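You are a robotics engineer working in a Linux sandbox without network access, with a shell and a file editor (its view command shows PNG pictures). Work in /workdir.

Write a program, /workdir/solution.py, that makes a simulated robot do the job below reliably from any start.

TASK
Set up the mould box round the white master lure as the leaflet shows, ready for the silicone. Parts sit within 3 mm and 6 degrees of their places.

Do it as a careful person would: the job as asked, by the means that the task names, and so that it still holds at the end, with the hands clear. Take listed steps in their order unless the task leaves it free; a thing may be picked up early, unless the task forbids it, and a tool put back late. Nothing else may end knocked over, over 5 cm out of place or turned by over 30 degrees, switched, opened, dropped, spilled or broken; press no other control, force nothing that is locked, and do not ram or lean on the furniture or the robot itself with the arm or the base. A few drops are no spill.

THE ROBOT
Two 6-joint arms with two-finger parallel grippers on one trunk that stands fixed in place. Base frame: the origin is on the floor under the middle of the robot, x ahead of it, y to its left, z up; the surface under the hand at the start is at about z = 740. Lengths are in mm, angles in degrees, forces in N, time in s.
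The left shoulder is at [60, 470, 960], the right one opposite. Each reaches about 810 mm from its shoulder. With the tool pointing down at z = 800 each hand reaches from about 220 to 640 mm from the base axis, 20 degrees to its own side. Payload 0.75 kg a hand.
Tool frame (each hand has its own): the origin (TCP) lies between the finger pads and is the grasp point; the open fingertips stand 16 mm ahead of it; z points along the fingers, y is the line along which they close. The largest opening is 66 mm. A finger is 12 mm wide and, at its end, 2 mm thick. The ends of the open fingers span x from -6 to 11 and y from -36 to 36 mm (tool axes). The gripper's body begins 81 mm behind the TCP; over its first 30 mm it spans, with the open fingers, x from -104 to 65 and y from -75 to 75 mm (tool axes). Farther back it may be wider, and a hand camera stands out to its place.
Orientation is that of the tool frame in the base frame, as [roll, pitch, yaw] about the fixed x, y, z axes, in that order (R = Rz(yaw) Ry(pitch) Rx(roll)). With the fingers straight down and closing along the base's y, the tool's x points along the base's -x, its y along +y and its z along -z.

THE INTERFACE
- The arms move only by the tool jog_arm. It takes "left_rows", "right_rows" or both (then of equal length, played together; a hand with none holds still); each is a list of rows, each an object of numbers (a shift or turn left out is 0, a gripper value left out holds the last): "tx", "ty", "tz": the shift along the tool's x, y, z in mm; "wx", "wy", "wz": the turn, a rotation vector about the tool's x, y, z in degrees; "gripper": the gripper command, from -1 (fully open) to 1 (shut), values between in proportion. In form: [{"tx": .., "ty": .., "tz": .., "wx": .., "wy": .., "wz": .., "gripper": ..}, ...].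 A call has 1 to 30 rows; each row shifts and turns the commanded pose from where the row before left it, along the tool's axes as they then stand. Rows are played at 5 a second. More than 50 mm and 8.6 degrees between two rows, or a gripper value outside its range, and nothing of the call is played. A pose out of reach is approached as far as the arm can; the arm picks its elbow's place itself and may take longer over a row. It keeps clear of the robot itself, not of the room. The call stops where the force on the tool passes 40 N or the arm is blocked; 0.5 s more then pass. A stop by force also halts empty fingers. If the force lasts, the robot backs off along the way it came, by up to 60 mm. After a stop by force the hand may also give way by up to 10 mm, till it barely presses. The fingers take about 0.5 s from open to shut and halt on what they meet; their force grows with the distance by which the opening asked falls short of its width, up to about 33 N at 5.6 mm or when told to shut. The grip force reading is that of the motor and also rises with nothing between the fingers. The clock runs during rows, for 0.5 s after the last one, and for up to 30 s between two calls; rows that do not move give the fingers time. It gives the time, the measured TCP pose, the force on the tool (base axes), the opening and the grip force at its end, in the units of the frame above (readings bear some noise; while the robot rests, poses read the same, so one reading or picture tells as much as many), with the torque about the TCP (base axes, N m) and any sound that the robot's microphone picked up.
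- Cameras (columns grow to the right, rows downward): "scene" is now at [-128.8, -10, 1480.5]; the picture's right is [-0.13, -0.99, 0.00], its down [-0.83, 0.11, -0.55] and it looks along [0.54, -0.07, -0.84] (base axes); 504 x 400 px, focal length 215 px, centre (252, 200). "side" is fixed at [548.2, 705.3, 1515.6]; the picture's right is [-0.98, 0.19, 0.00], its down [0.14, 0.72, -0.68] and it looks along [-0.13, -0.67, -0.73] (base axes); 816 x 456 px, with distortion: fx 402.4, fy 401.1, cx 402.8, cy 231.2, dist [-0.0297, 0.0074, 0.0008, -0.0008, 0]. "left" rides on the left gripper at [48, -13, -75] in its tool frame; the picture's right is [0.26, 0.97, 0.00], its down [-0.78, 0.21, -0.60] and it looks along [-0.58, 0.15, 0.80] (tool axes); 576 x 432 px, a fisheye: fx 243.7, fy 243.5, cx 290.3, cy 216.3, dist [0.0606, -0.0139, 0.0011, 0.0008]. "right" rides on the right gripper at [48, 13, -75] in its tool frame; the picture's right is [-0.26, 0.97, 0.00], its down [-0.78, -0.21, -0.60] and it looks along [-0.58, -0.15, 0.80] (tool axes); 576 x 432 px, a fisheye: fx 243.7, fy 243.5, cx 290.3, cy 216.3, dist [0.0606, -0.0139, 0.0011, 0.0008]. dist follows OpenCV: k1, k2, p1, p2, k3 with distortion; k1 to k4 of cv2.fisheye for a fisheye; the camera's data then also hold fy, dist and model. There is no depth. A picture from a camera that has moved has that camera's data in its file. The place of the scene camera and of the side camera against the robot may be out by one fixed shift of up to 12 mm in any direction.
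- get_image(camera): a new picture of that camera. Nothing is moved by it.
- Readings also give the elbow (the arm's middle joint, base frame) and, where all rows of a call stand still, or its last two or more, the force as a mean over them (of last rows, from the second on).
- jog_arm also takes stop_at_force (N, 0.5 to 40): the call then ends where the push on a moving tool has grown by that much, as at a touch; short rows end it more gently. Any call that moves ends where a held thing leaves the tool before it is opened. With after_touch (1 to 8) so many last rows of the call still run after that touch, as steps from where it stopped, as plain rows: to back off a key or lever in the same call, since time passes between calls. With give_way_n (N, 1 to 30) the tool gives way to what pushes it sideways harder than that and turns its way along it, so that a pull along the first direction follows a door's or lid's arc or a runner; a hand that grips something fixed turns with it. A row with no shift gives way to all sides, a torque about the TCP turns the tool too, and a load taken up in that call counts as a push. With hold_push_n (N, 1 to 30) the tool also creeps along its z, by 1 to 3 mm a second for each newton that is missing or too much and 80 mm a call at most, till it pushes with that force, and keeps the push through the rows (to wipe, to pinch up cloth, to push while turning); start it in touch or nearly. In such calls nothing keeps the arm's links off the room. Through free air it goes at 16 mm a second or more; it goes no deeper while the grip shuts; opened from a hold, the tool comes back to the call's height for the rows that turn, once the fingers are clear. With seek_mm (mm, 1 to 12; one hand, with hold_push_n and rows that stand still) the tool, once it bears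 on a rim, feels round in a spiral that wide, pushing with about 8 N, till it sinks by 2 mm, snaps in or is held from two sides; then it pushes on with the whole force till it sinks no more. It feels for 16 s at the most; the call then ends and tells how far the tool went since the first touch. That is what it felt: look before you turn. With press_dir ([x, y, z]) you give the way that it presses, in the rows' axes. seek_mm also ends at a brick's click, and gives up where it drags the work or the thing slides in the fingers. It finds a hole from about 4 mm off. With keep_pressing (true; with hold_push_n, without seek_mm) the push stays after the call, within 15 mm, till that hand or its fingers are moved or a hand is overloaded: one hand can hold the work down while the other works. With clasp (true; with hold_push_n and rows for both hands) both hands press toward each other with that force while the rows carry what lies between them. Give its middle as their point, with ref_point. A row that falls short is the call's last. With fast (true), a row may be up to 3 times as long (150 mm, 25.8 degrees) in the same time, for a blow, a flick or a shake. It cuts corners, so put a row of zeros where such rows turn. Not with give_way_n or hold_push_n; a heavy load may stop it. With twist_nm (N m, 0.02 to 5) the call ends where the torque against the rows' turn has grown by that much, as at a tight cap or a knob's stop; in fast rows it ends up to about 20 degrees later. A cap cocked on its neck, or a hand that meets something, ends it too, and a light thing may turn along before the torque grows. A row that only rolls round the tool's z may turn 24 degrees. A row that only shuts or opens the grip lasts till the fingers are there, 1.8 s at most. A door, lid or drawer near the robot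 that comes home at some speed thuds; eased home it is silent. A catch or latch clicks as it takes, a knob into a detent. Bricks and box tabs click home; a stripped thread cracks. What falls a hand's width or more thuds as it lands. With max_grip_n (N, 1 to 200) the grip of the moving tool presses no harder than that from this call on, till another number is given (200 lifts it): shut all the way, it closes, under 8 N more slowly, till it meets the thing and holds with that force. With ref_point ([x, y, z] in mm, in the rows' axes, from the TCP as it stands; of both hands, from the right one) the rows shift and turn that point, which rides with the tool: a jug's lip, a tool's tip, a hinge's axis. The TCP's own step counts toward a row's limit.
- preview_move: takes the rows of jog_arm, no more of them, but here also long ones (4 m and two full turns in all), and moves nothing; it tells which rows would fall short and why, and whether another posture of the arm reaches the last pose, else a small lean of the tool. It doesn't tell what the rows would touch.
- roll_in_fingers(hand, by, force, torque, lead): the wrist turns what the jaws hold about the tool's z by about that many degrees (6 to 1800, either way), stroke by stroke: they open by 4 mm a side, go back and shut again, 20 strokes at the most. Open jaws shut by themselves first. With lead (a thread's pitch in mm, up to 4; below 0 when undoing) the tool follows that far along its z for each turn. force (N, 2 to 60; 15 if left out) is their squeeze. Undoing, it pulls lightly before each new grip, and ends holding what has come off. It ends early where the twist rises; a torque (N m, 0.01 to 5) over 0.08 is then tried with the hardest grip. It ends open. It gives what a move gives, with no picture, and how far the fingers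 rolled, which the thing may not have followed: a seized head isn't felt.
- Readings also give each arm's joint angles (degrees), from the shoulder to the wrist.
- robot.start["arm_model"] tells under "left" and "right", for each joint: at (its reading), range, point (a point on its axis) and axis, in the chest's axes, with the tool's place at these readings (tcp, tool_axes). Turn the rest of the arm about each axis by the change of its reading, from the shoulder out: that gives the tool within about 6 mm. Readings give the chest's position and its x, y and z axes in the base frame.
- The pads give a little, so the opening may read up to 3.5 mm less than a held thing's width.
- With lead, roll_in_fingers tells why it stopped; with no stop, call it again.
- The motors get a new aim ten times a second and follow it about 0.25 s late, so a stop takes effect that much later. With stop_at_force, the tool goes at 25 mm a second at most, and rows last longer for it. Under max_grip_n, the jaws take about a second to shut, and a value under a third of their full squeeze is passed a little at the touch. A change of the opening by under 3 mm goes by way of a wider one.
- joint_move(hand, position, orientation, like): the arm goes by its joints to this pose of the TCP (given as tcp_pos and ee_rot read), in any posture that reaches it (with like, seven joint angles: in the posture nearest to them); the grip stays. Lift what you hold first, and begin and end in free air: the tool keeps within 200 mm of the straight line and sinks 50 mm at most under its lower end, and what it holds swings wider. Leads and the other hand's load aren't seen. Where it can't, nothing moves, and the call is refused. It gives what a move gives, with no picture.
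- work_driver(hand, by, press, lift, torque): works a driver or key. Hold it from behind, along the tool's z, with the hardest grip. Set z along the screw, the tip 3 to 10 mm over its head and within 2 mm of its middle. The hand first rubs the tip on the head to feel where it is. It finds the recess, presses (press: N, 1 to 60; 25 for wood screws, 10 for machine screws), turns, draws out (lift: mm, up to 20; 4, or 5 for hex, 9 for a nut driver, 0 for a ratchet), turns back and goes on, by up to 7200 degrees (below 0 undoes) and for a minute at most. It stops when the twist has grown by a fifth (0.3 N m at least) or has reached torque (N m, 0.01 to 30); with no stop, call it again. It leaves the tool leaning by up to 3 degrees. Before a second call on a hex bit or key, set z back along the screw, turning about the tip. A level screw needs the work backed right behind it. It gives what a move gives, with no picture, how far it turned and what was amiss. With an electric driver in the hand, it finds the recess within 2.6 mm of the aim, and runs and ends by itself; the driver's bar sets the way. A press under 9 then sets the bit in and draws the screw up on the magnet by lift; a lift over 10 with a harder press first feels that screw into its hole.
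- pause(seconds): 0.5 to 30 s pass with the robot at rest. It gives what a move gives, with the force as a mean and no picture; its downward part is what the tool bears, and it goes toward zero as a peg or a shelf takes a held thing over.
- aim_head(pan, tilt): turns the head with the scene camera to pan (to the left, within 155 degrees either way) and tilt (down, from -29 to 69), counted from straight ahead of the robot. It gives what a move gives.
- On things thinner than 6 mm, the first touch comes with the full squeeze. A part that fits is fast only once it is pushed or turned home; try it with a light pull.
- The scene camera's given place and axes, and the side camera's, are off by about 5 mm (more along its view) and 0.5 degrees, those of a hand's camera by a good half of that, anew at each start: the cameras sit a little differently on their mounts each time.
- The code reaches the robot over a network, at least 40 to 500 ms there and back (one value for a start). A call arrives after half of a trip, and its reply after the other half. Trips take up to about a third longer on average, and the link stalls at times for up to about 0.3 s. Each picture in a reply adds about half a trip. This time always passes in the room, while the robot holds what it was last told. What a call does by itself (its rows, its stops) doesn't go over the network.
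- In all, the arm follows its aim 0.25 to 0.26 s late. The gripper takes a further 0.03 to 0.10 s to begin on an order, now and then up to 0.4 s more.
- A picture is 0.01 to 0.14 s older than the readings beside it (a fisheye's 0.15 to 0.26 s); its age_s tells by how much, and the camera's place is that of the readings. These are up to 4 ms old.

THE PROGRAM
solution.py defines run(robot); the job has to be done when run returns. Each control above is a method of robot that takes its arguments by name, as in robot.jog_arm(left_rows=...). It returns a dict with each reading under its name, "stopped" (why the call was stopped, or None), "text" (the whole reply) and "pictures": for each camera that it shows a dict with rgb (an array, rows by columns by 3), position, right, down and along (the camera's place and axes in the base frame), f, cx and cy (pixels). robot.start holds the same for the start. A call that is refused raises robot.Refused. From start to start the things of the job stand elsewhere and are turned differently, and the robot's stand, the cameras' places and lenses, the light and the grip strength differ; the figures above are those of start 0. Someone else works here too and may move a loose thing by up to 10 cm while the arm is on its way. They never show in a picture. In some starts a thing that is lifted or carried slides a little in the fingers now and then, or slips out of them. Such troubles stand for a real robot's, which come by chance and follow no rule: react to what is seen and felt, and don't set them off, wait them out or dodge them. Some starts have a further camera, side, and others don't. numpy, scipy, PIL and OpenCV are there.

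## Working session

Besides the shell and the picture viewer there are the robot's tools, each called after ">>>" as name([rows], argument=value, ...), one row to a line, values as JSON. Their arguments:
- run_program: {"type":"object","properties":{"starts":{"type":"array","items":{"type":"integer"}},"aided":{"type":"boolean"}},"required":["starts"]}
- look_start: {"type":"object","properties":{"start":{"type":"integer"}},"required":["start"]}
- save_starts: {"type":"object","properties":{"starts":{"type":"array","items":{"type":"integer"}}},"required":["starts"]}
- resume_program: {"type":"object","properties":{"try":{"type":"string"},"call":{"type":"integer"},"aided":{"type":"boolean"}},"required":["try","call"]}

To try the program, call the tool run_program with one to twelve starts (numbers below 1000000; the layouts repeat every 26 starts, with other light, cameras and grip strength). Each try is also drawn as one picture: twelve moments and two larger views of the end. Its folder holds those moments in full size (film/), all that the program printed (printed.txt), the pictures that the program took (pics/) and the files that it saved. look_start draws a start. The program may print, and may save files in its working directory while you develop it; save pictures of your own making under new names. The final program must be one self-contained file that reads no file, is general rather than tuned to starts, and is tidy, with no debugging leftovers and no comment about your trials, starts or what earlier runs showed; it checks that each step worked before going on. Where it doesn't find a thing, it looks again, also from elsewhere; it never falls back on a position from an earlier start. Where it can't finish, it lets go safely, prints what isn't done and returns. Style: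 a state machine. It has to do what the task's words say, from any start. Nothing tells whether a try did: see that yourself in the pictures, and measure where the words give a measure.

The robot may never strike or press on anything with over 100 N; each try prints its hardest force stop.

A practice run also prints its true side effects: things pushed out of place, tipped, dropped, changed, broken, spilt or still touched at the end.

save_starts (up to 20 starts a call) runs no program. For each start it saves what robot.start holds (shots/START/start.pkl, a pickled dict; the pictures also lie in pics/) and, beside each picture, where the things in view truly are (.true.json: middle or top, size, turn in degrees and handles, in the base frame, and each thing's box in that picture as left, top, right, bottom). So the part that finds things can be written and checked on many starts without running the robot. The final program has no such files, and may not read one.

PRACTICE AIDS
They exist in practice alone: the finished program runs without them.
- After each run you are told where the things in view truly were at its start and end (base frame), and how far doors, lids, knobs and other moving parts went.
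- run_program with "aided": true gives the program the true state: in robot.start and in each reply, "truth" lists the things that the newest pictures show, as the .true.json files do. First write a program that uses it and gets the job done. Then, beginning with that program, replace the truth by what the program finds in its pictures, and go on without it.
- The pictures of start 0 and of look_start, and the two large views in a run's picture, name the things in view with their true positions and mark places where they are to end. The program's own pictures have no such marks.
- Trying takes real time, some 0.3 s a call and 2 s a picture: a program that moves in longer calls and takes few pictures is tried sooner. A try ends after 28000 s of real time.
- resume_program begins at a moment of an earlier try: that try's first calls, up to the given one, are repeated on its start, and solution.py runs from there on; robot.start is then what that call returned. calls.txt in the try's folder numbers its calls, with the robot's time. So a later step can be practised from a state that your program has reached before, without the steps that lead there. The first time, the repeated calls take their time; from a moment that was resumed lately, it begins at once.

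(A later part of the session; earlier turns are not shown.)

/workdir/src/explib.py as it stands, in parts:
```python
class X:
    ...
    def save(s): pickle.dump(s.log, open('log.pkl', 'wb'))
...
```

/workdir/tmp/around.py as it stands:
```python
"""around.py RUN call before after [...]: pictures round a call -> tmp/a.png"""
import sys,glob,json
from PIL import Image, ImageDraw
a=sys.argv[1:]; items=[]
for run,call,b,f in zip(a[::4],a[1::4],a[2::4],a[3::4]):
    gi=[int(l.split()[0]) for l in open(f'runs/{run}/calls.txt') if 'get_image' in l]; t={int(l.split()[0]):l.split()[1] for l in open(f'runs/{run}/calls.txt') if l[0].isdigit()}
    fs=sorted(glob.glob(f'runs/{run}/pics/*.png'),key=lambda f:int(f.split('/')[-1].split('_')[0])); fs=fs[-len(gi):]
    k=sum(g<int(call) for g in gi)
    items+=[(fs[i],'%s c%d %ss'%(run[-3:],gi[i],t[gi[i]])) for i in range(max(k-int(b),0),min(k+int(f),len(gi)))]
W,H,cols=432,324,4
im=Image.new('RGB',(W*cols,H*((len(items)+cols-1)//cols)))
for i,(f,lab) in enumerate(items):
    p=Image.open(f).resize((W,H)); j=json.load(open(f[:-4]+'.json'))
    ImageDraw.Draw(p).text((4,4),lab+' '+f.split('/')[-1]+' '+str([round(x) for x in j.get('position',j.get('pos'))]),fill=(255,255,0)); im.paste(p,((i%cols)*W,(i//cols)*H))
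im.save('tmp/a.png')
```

```bash
cd /workdir && tail -2 tmp/ends.txt && cat >> tmp/ends.txt <<'E'
240: 505 -82 751 -101; 505 -82 768 79; 501 -91 777 78; 521 0 780 79; 472 -155 778; 537 -21 778; 499 -13 778; 510 -163 778; 557 14 782 79; 493 26 782 -101; 517 -189 782 169; 453 -177 782 168; 537 -87 788 -101; 474 -75 788 -101; 485 -184 788 169; 525 20 788 169
241: 490 -22 751 -92; 490 -23 768 -92; 493 -12 777 -93; 487 -105 780 -92; 507 -90 778; 512 55 778; 469 -88 778; 473 58 778; 453 -124 782 -3; 526 80 782 -92; 518 -127 782 -2; 462 82 782 -92; 522 -23 788 -92; 457 -20 788 -93; 486 -125 788 177; 495 80 788 178
242: 472 -35 751 -93; 472 -35 768 87; 471 -44 777 87; 478 49 780 87; 487 -115 778; 449 -112 778; 495 30 778; 457 32 778; 446 70 782 176; 434 -136 782 176; 498 -140 782 86; 511 67 782 87; 505 -38 788 -94; 440 -33 788 -94; 467 -138 788 176; 479 68 788 177
243: 457 -42 751 -29; 458 -42 768 151; 465 -50 777 150; 385 -1 780 151; 410 7 778; 391 -26 778; 536 -65 778; 518 -97 778; 383 37 782 151; 563 -65 782 61; 531 -122 782 60; 351 -20 782 151; 472 -14 788 -30; 442 -71 788 151; 548 -92 788 -119; 368 9 788 -120
244: 481 -105 751 -3; 481 -105 768 -3; 473 -103 777 -3; 565 -109 780 -3; 402 -121 778; 404 -83 778; 547 -127 778; 547 -127 778; 377 -133 782 177; 586 -78 782 -93; 583 -142 782 -93; 380 -69 782 178; 482 -73 788 178; 479 -138 788 178; 585 -110 788 -93; 379 -101 788 -93
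245: 520 -58 751 -95; 520 -58 768 86; 516 -67 777 86; 527 26 780 86; 506 9 778; 533 -138 778; 494 -135 778; 544 7 778; 496 48 782 -5; 543 -163 782 176; 560 43 782 175; 479 -158 782 175; 552 -61 788 85; 487 -54 788 85; 529 45 788 175; 511 -160 788 -5
246: 474 8 751 -27; 474 8 768 -27; 466 13 777 -27; 549 -31 780 -28; 525 -39 778; 414 61 778; 396 28 778; 542 -6 778; 398 83 782 154; 581 -11 782 63; 368 26 782 -118; 551 -68 782 63; 460 -21 788 153; 490 36 788 -27; 567 -39 788 -118; 383 54 788 -118
247: 470 -71 751 -81; 470 -71 768 99; 471 -80 777 100; 457 11 780 99; 478 -3 778; 463 -153 778; 441 -10 778; 501 -146 778; 422 25 782 99; 485 36 782 101; 519 -168 782 -81; 454 -178 782 -81; 502 -65 788 -81; 438 -76 788 -81; 454 31 788 -171; 488 -173 788 -171
E
python3 tmp/ends.py 240 241 242 243 244 245 246 247; cat tmp/ends.py; ls runs/030_start244/pics | tail -8; tail -12 runs/030_start244/calls.txt | cut -c1-150
```

```text
238: 496 -111 751 -90; 496 -111 768 90; 495 -121 777 89; 497 -28 780 90; 477 -191 778; 478 -46 778; 515 -191 778; 516 -46 778; 464 -8 782 90; 528 -215 782 90; 529 -8 782 90; 463 -214 782 -90; 528 -112 788 -90; 463 -112 788 -91; 497 -8 788 180; 495 -214 788 0
239: 346 -80 751 -95; 346 -80 768 -95; 347 -71 777 -94; 338 -163 780 -95; 371 -3 778; 335 0 778; 359 -148 778; 321 -144 778; 369 -186 782 -95; 323 26 782 85; 388 20 782 -5; 305 -180 782 -5; 378 -84 788 -95; 314 -77 788 -95; 357 23 788 175; 337 -182 788 175
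240 OK  bed 0.2/0 lure 0.4/1 wedge 0.5/0 peg 1.4/0 post 1.5/1 long wall 1.3/0 short wall 1.1/0
241 OK  bed 1.0/0 lure 0.9/1 wedge 0.9/0 peg 1.3/0 post 1.5/1 long wall 1.4/1 short wall 1.8/1
242 OK  bed 0.2/0 lure 1.6/0 wedge 1.7/0 peg 0.9/0 post 1.9/1 long wall 1.8/1 short wall 1.7/1
243 OK  bed 1.0/0 lure 1.8/1 wedge 1.4/0 peg 1.7/0 post 2.2/1 long wall 1.2/1 short wall 1.6/1
244 BAD bed 0.2/0 lure 1.5/0 wedge 0.5/0 peg 1.5/0 post 1.6/1 long wall 1.2/1 short wall 1.7/0
245 OK  bed 0.2/1 lure 1.3/1 wedge 0.6/1 peg 1.1/0 post 1.5/1 long wall 1.7/0 short wall 0.8/0
246 OK  bed 0.2/0 lure 1.2/0 wedge 1.0/1 peg 1.8/0 post 1.4/1 long wall 1.6/0 short wall 1.3/1
247 OK  bed 0.2/0 lure 1.7/1 wedge 0.9/0 peg 1.4/0 post 1.4/2 long wall 1.2/0 short wall 2.0/0
"""ends.py [starts]: worst distance and turn from its place for each kind, from the pasted end truths"""
import sys; sys.path.insert(0,'/workdir/tmp')
from lib import *
ORDER=['bed','lure','wedge']+['peg']*4+['post']*4+['long wall']*2+['short wall']*2
PERIOD={'bed':180,'lure':360,'wedge':360,'post':90,'long wall':180,'short wall':180}
for line in open('/workdir/tmp/ends.txt'):
    s,rest=line.split(':')
    if sys.argv[1:] and s not in sys.argv[1:]: continue
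    rows=[list(map(float,r.split())) for r in rest.split(';')]
    P=pose(rz(rows[0][3]),(*rows[0][:2],TABLE+PLATE_TOP)); yb=rows[0][3]+180*(abs(wrap(rows[1][3]-rows[0][3]))>90)
    B=pose(rz(yb),P[:3,3]+Z*(PLATE_TOP-RECESS_DEPTH+8)); places=sum(places_in_order(),[]); worst={}; used=set()
    for kind,r in zip(ORDER,rows[1:]):
        c=[(norm(((P if p.on=='plate' else B)@p.poses[0])[:3,3]-r[:3]),i) for i,p in enumerate(places) if p.kind.name==kind]
        d,i=min(c); used.add(i); T=(P if places[i].on=='plate' else B)@places[i].poses[0]
        a=abs((r[3]-heading(T[:,0])+PERIOD[kind]/2)%PERIOD[kind]-PERIOD[kind]/2) if kind in PERIOD else 0
        worst[kind]=np.maximum(worst.get(kind,(0,0)),(d,a))
    ok=len(used)==15 and all(d<=3 and a<=6 for d,a in worst.values())
    print(s,'OK ' if ok else 'BAD',' '.join('%s %.1f/%.0f'%(k,*v) for k,v in worst.items()))
722_right.json
722_right.png
725_right.json
725_right.png
728_right.json
728_right.png
733_left.json
733_left.png
676 1153.1 s get_image
677 1157.8 s jog_arm
678 1159.5 s jog_arm
679 1159.6 s get_image
680 1165.9 s jog_arm
681 1171.4 s jog_arm
682 1173.5 s jog_arm
683 1173.7 s get_image
684 1179.0 s jog_arm
685 1183.9 s jog_arm
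686 1185.1 s jog_arm
687 1186.4 s jog_arm
```

View /workdir/runs/030_start244/film.png

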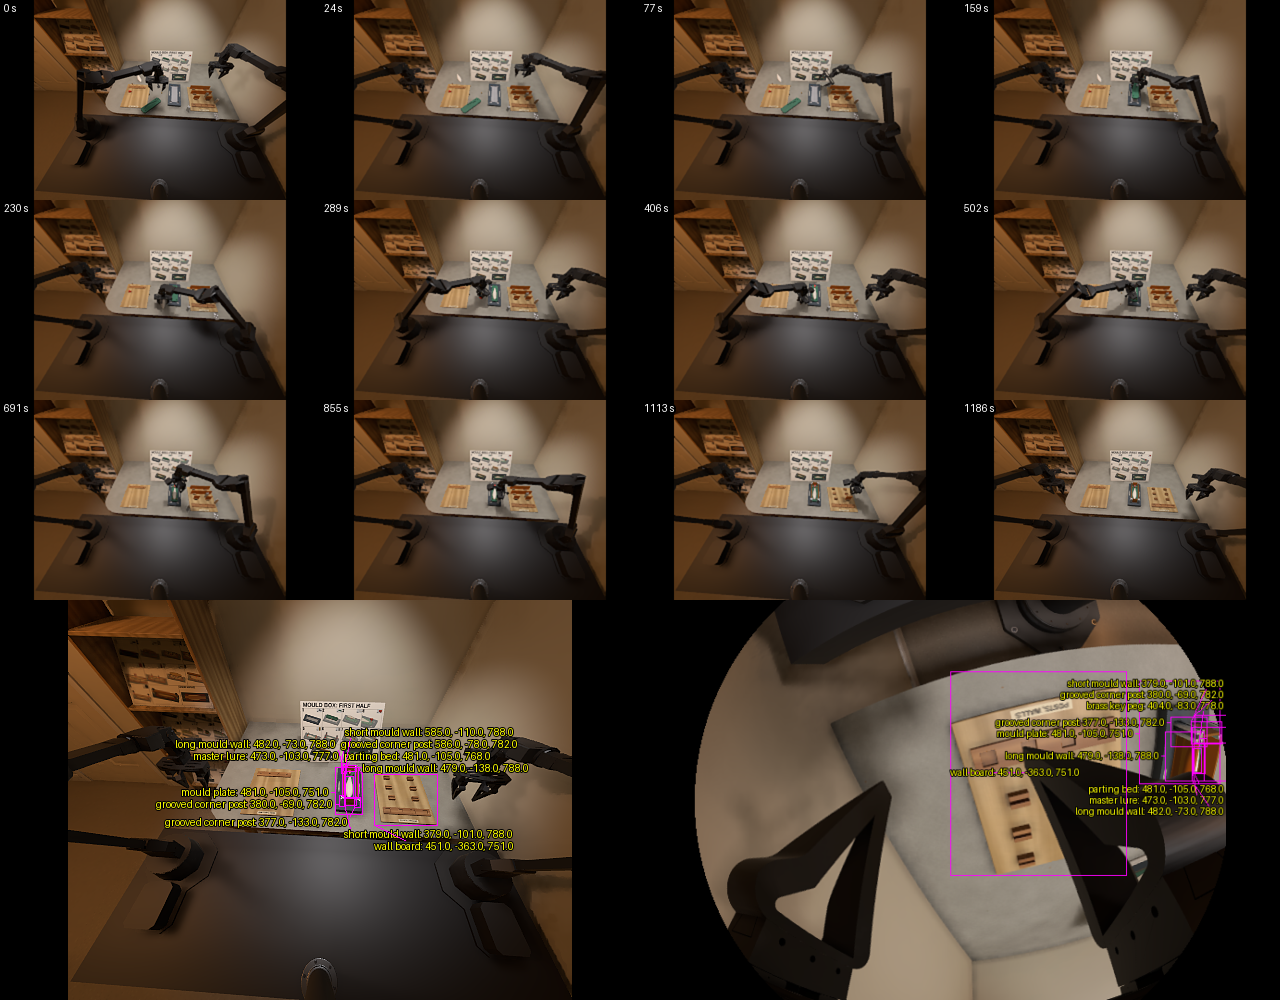

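```bash
cd /workdir && python3 - <<'E'
import glob
from PIL import Image, ImageDraw
items=[]
for run in ['030_start244','029_start236','029_start237','030_start245']:
    fs=sorted(glob.glob(f'runs/{run}/pics/*.png'),key=lambda f:int(f.split('/')[-1].split('_')[0]))
    items+=[(f,run) for f in fs[-3:]]
W,H=576,432
im=Image.new('RGB',(W*3,H*4))
for i,(f,run) in enumerate(items):
    p=Image.open(f).convert('RGB'); ImageDraw.Draw(p).text((4,4),run+' '+f.split('/')[-1],fill=(255,255,0)); im.paste(p,((i%3)*W,(i//3)*H))
im.save('tmp/a.png')
E
```

```text
(no output)
```

View /workdir/tmp/a.png

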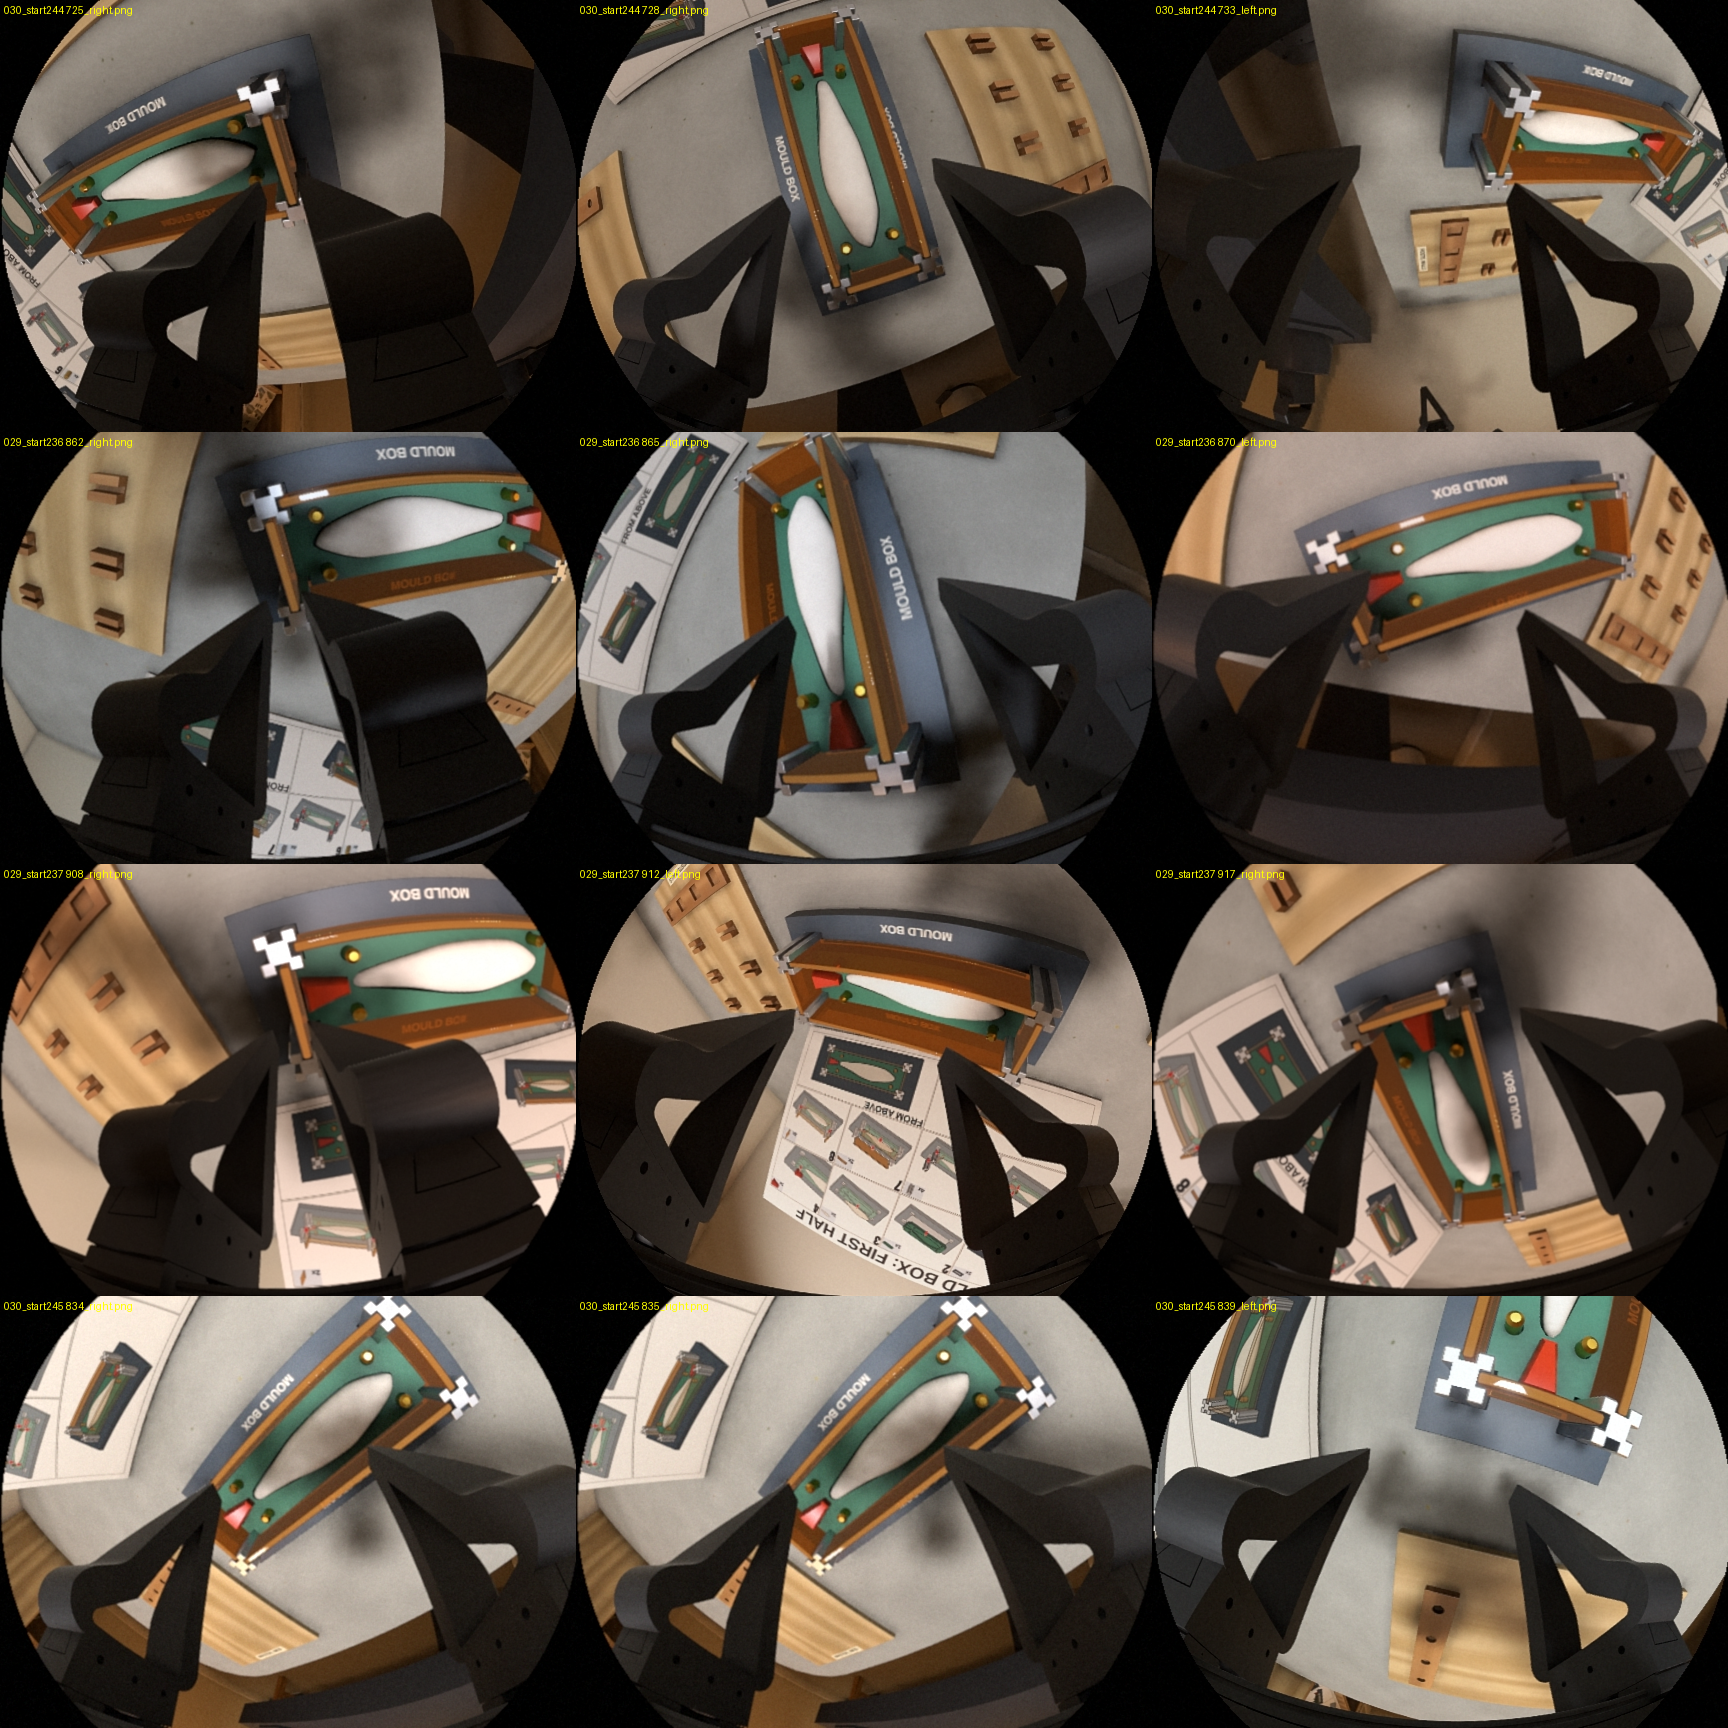

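```bash
cd /workdir && for s in 240 241 242 243 244 245 246 247; do echo "== $s"; grep -n joint_move runs/030_start$s/calls.txt | cut -c1-60; grep -iE "thud|sound|stopped" runs/030_start$s/calls.txt | head -5 | cut -c1-160; done; head -5 runs/030_start244/calls.txt; grep -n "def chamfer_evidence" -A22 solution.py
```

```text
== 240
1:1 2.4 s joint_move
2:2 4.2 s joint_move
== 241
1:1 2.4 s joint_move
2:2 4.1 s joint_move
== 242
1:1 2.1 s joint_move
2:2 3.7 s joint_move
== 243
1:1 2.1 s joint_move
2:2 4.1 s joint_move
== 244
1:1 2.1 s joint_move
2:2 3.8 s joint_move
297:297 582.0 s joint_move
== 245
1:1 2.2 s joint_move
2:2 3.8 s joint_move
96:96 228.5 s joint_move
== 246
1:1 2.6 s joint_move
2:2 4.6 s joint_move
464:464 1072.3 s joint_move
== 247
1:1 2.0 s joint_move
2:2 3.8 s joint_move
1 2.1 s joint_move
2 3.8 s joint_move
3 5.0 s jog_arm
4 5.2 s get_image
5 7.6 s jog_arm
1412:def chamfer_evidence(T, view):
1413-    """From a view down on a peg: above zero if it shows the small face within the chamfer, below zero for the plain end."""
1414-    radii, middles = np.arange(.5, 4.1, .1), np.array(list(itertools.product(np.arange(-1.6, 1.7, .2), repeat=2)))
1415-    rings = middles[:, None, None] + radii[:, None, None] * circle(1, count=32)
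1416-    pixels = view.project(apply(T, np.insert(rings, 2, 10.6, -1)))
1417-    tone = sample(view.tone, pixels.reshape(len(middles), -1, 2)).reshape(*rings.shape[:3], 3)
1418-    outward = np.abs(tone[:, 4:] - tone[:, :-4]).mean(-1) / .4
1419-    around = np.abs(np.roll(tone, 1, 2) - np.roll(tone, -1, 2)).mean(-1)[:, 2:-2] / (np.pi / 8)
1420-    roundest = (outward * radii[2:-2, None] - around).sum((1, 2)).argmax()
1421-    inner, outer = np.interp((2.2, 3.3), radii[2:-2], np.median(outward[roundest], 1))
1422-    return inner - .3 * outer
1423-
1424-
1425-# ---------------------------------------------------------------- planning
1426-
1427-CRUISE = 835.
1428-EXTRA_LEG = 5.
1429-# A part is kept so far in from the table's edge where it can be, so that it stays on the table if it falls.
1430-SAFE_INSIDE = 110.
1431-# The fingertips are aimed so far into a part that they drag.
1432-PRESS = 6.
1433-TAKING, LEAVING = (16, 10, 6), (10, 7, 4.5)
1434-
```

```bash
cd /workdir && python3 tmp/around.py 030_start244 297 5 3 030_start245 96 6 2 030_start246 464 2 2
```

```text
(no output)
```

View /workdir/tmp/a.png

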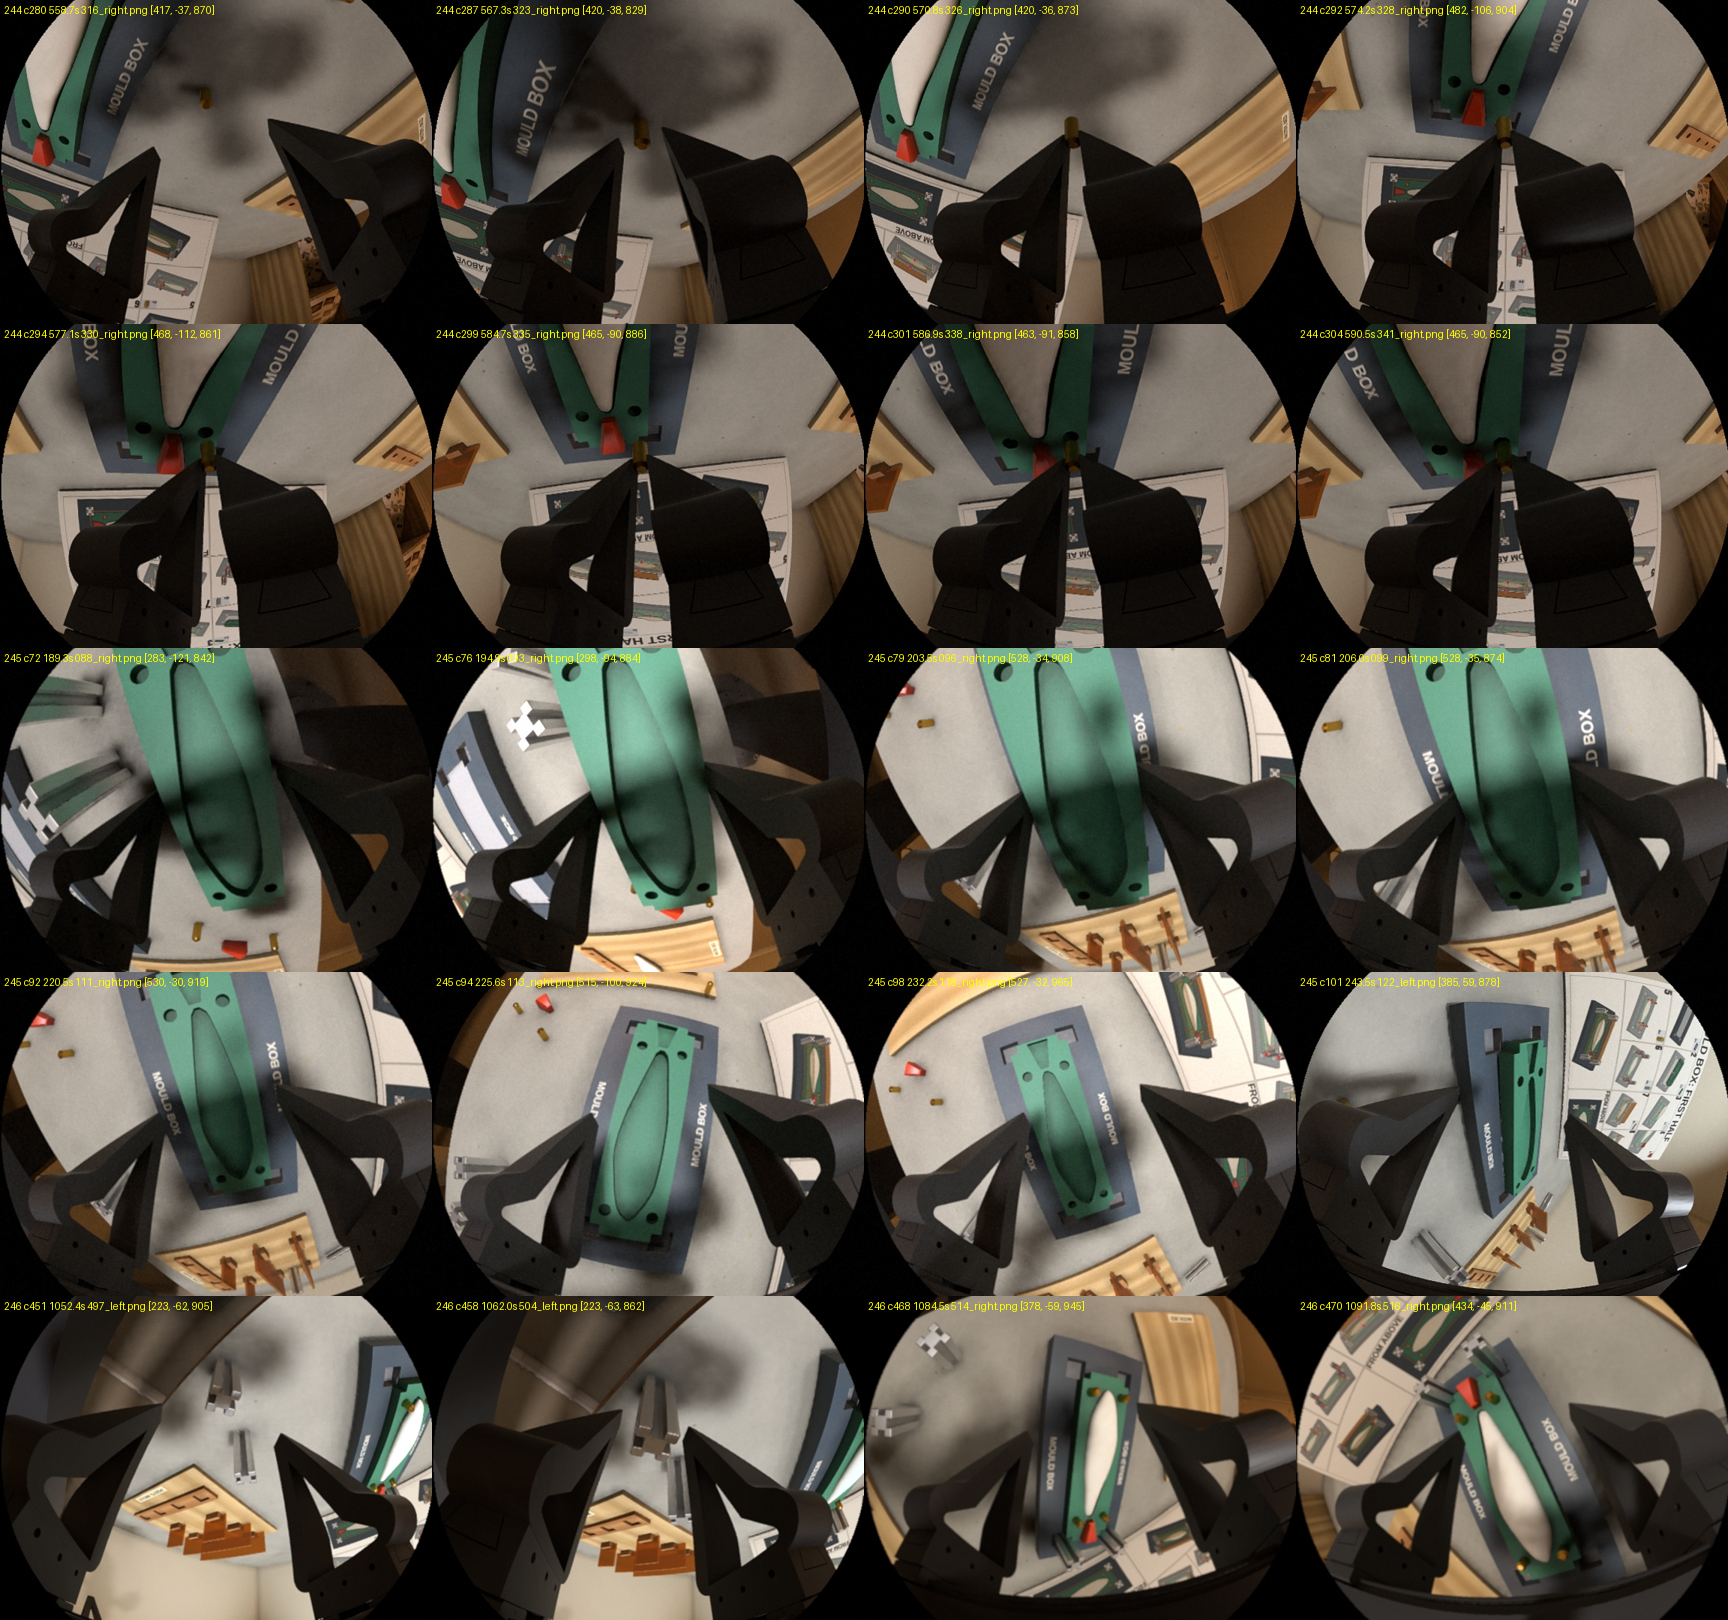

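```bash
cd /workdir && md5sum solution.py && grep -nE "DEV|debug|truth|open\(|\.save|imwrite|pickle|np\.load|TODO|trial|start [0-9]|earlier run" solution.py; grep -n "^import\|^from" solution.py; grep -n "print(" solution.py; python3 -m pyflakes solution.py 2>/dev/null | head; sed -n 1,22p solution.py
```

```text
e15ca73d25629182ad01a0114dd75f9d  solution.py
12:import collections
13:import copy
14:import enum
15:import itertools
17:import cv2
18:import numpy as np
19:from scipy.ndimage import gaussian_filter1d
20:from scipy.optimize import linear_sum_assignment
21:from scipy.spatial import ConvexHull
22:from scipy.spatial.distance import cdist
23:from scipy.spatial.transform import Rotation
1915:                print(f'Not done: a {place.kind.name} is not in its place.')
1919:        print(f'{state.name}: {trouble}')
2296:        print(f'A {kind.name} was not found.')
2307:            print(f'The {part.kind.name} is not where it was.')
2433:            print(f'Not done: the {kind.name} sits badly, where the fingers cannot get at it.')
"""Sets up the mould box round the master lure, in the leaflet's order: bed, lure, wedge, pegs, posts, long walls, short walls.

The hand cameras find every thing by fitting its edges to their pictures, and calibrate the arms on the plate and the boards.
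The class Job, at the end, is the state machine:

    SURVEY -> CHOOSE -> APPROACH -> GRASP -> CARRY -> SEAT -> CHECK -> CHOOSE ... -> INSPECT -> FINISH

A part that one hand cannot take all the way goes by HAND_OVER or SET_DOWN, and one that no hand can grip is first moved by DRAG.
SEARCH looks again for a missing part, ALIGN and EXAMINE see to a lure or a peg that is in doubt, and any step that fails leads
to RECOVER. Lengths are in mm, angles in degrees.
"""
import collections
import copy
import enum
import itertools

import cv2
import numpy as np
from scipy.ndimage import gaussian_filter1d
from scipy.optimize import linear_sum_assignment
from scipy.spatial import ConvexHull
from scipy.spatial.distance import cdist
```

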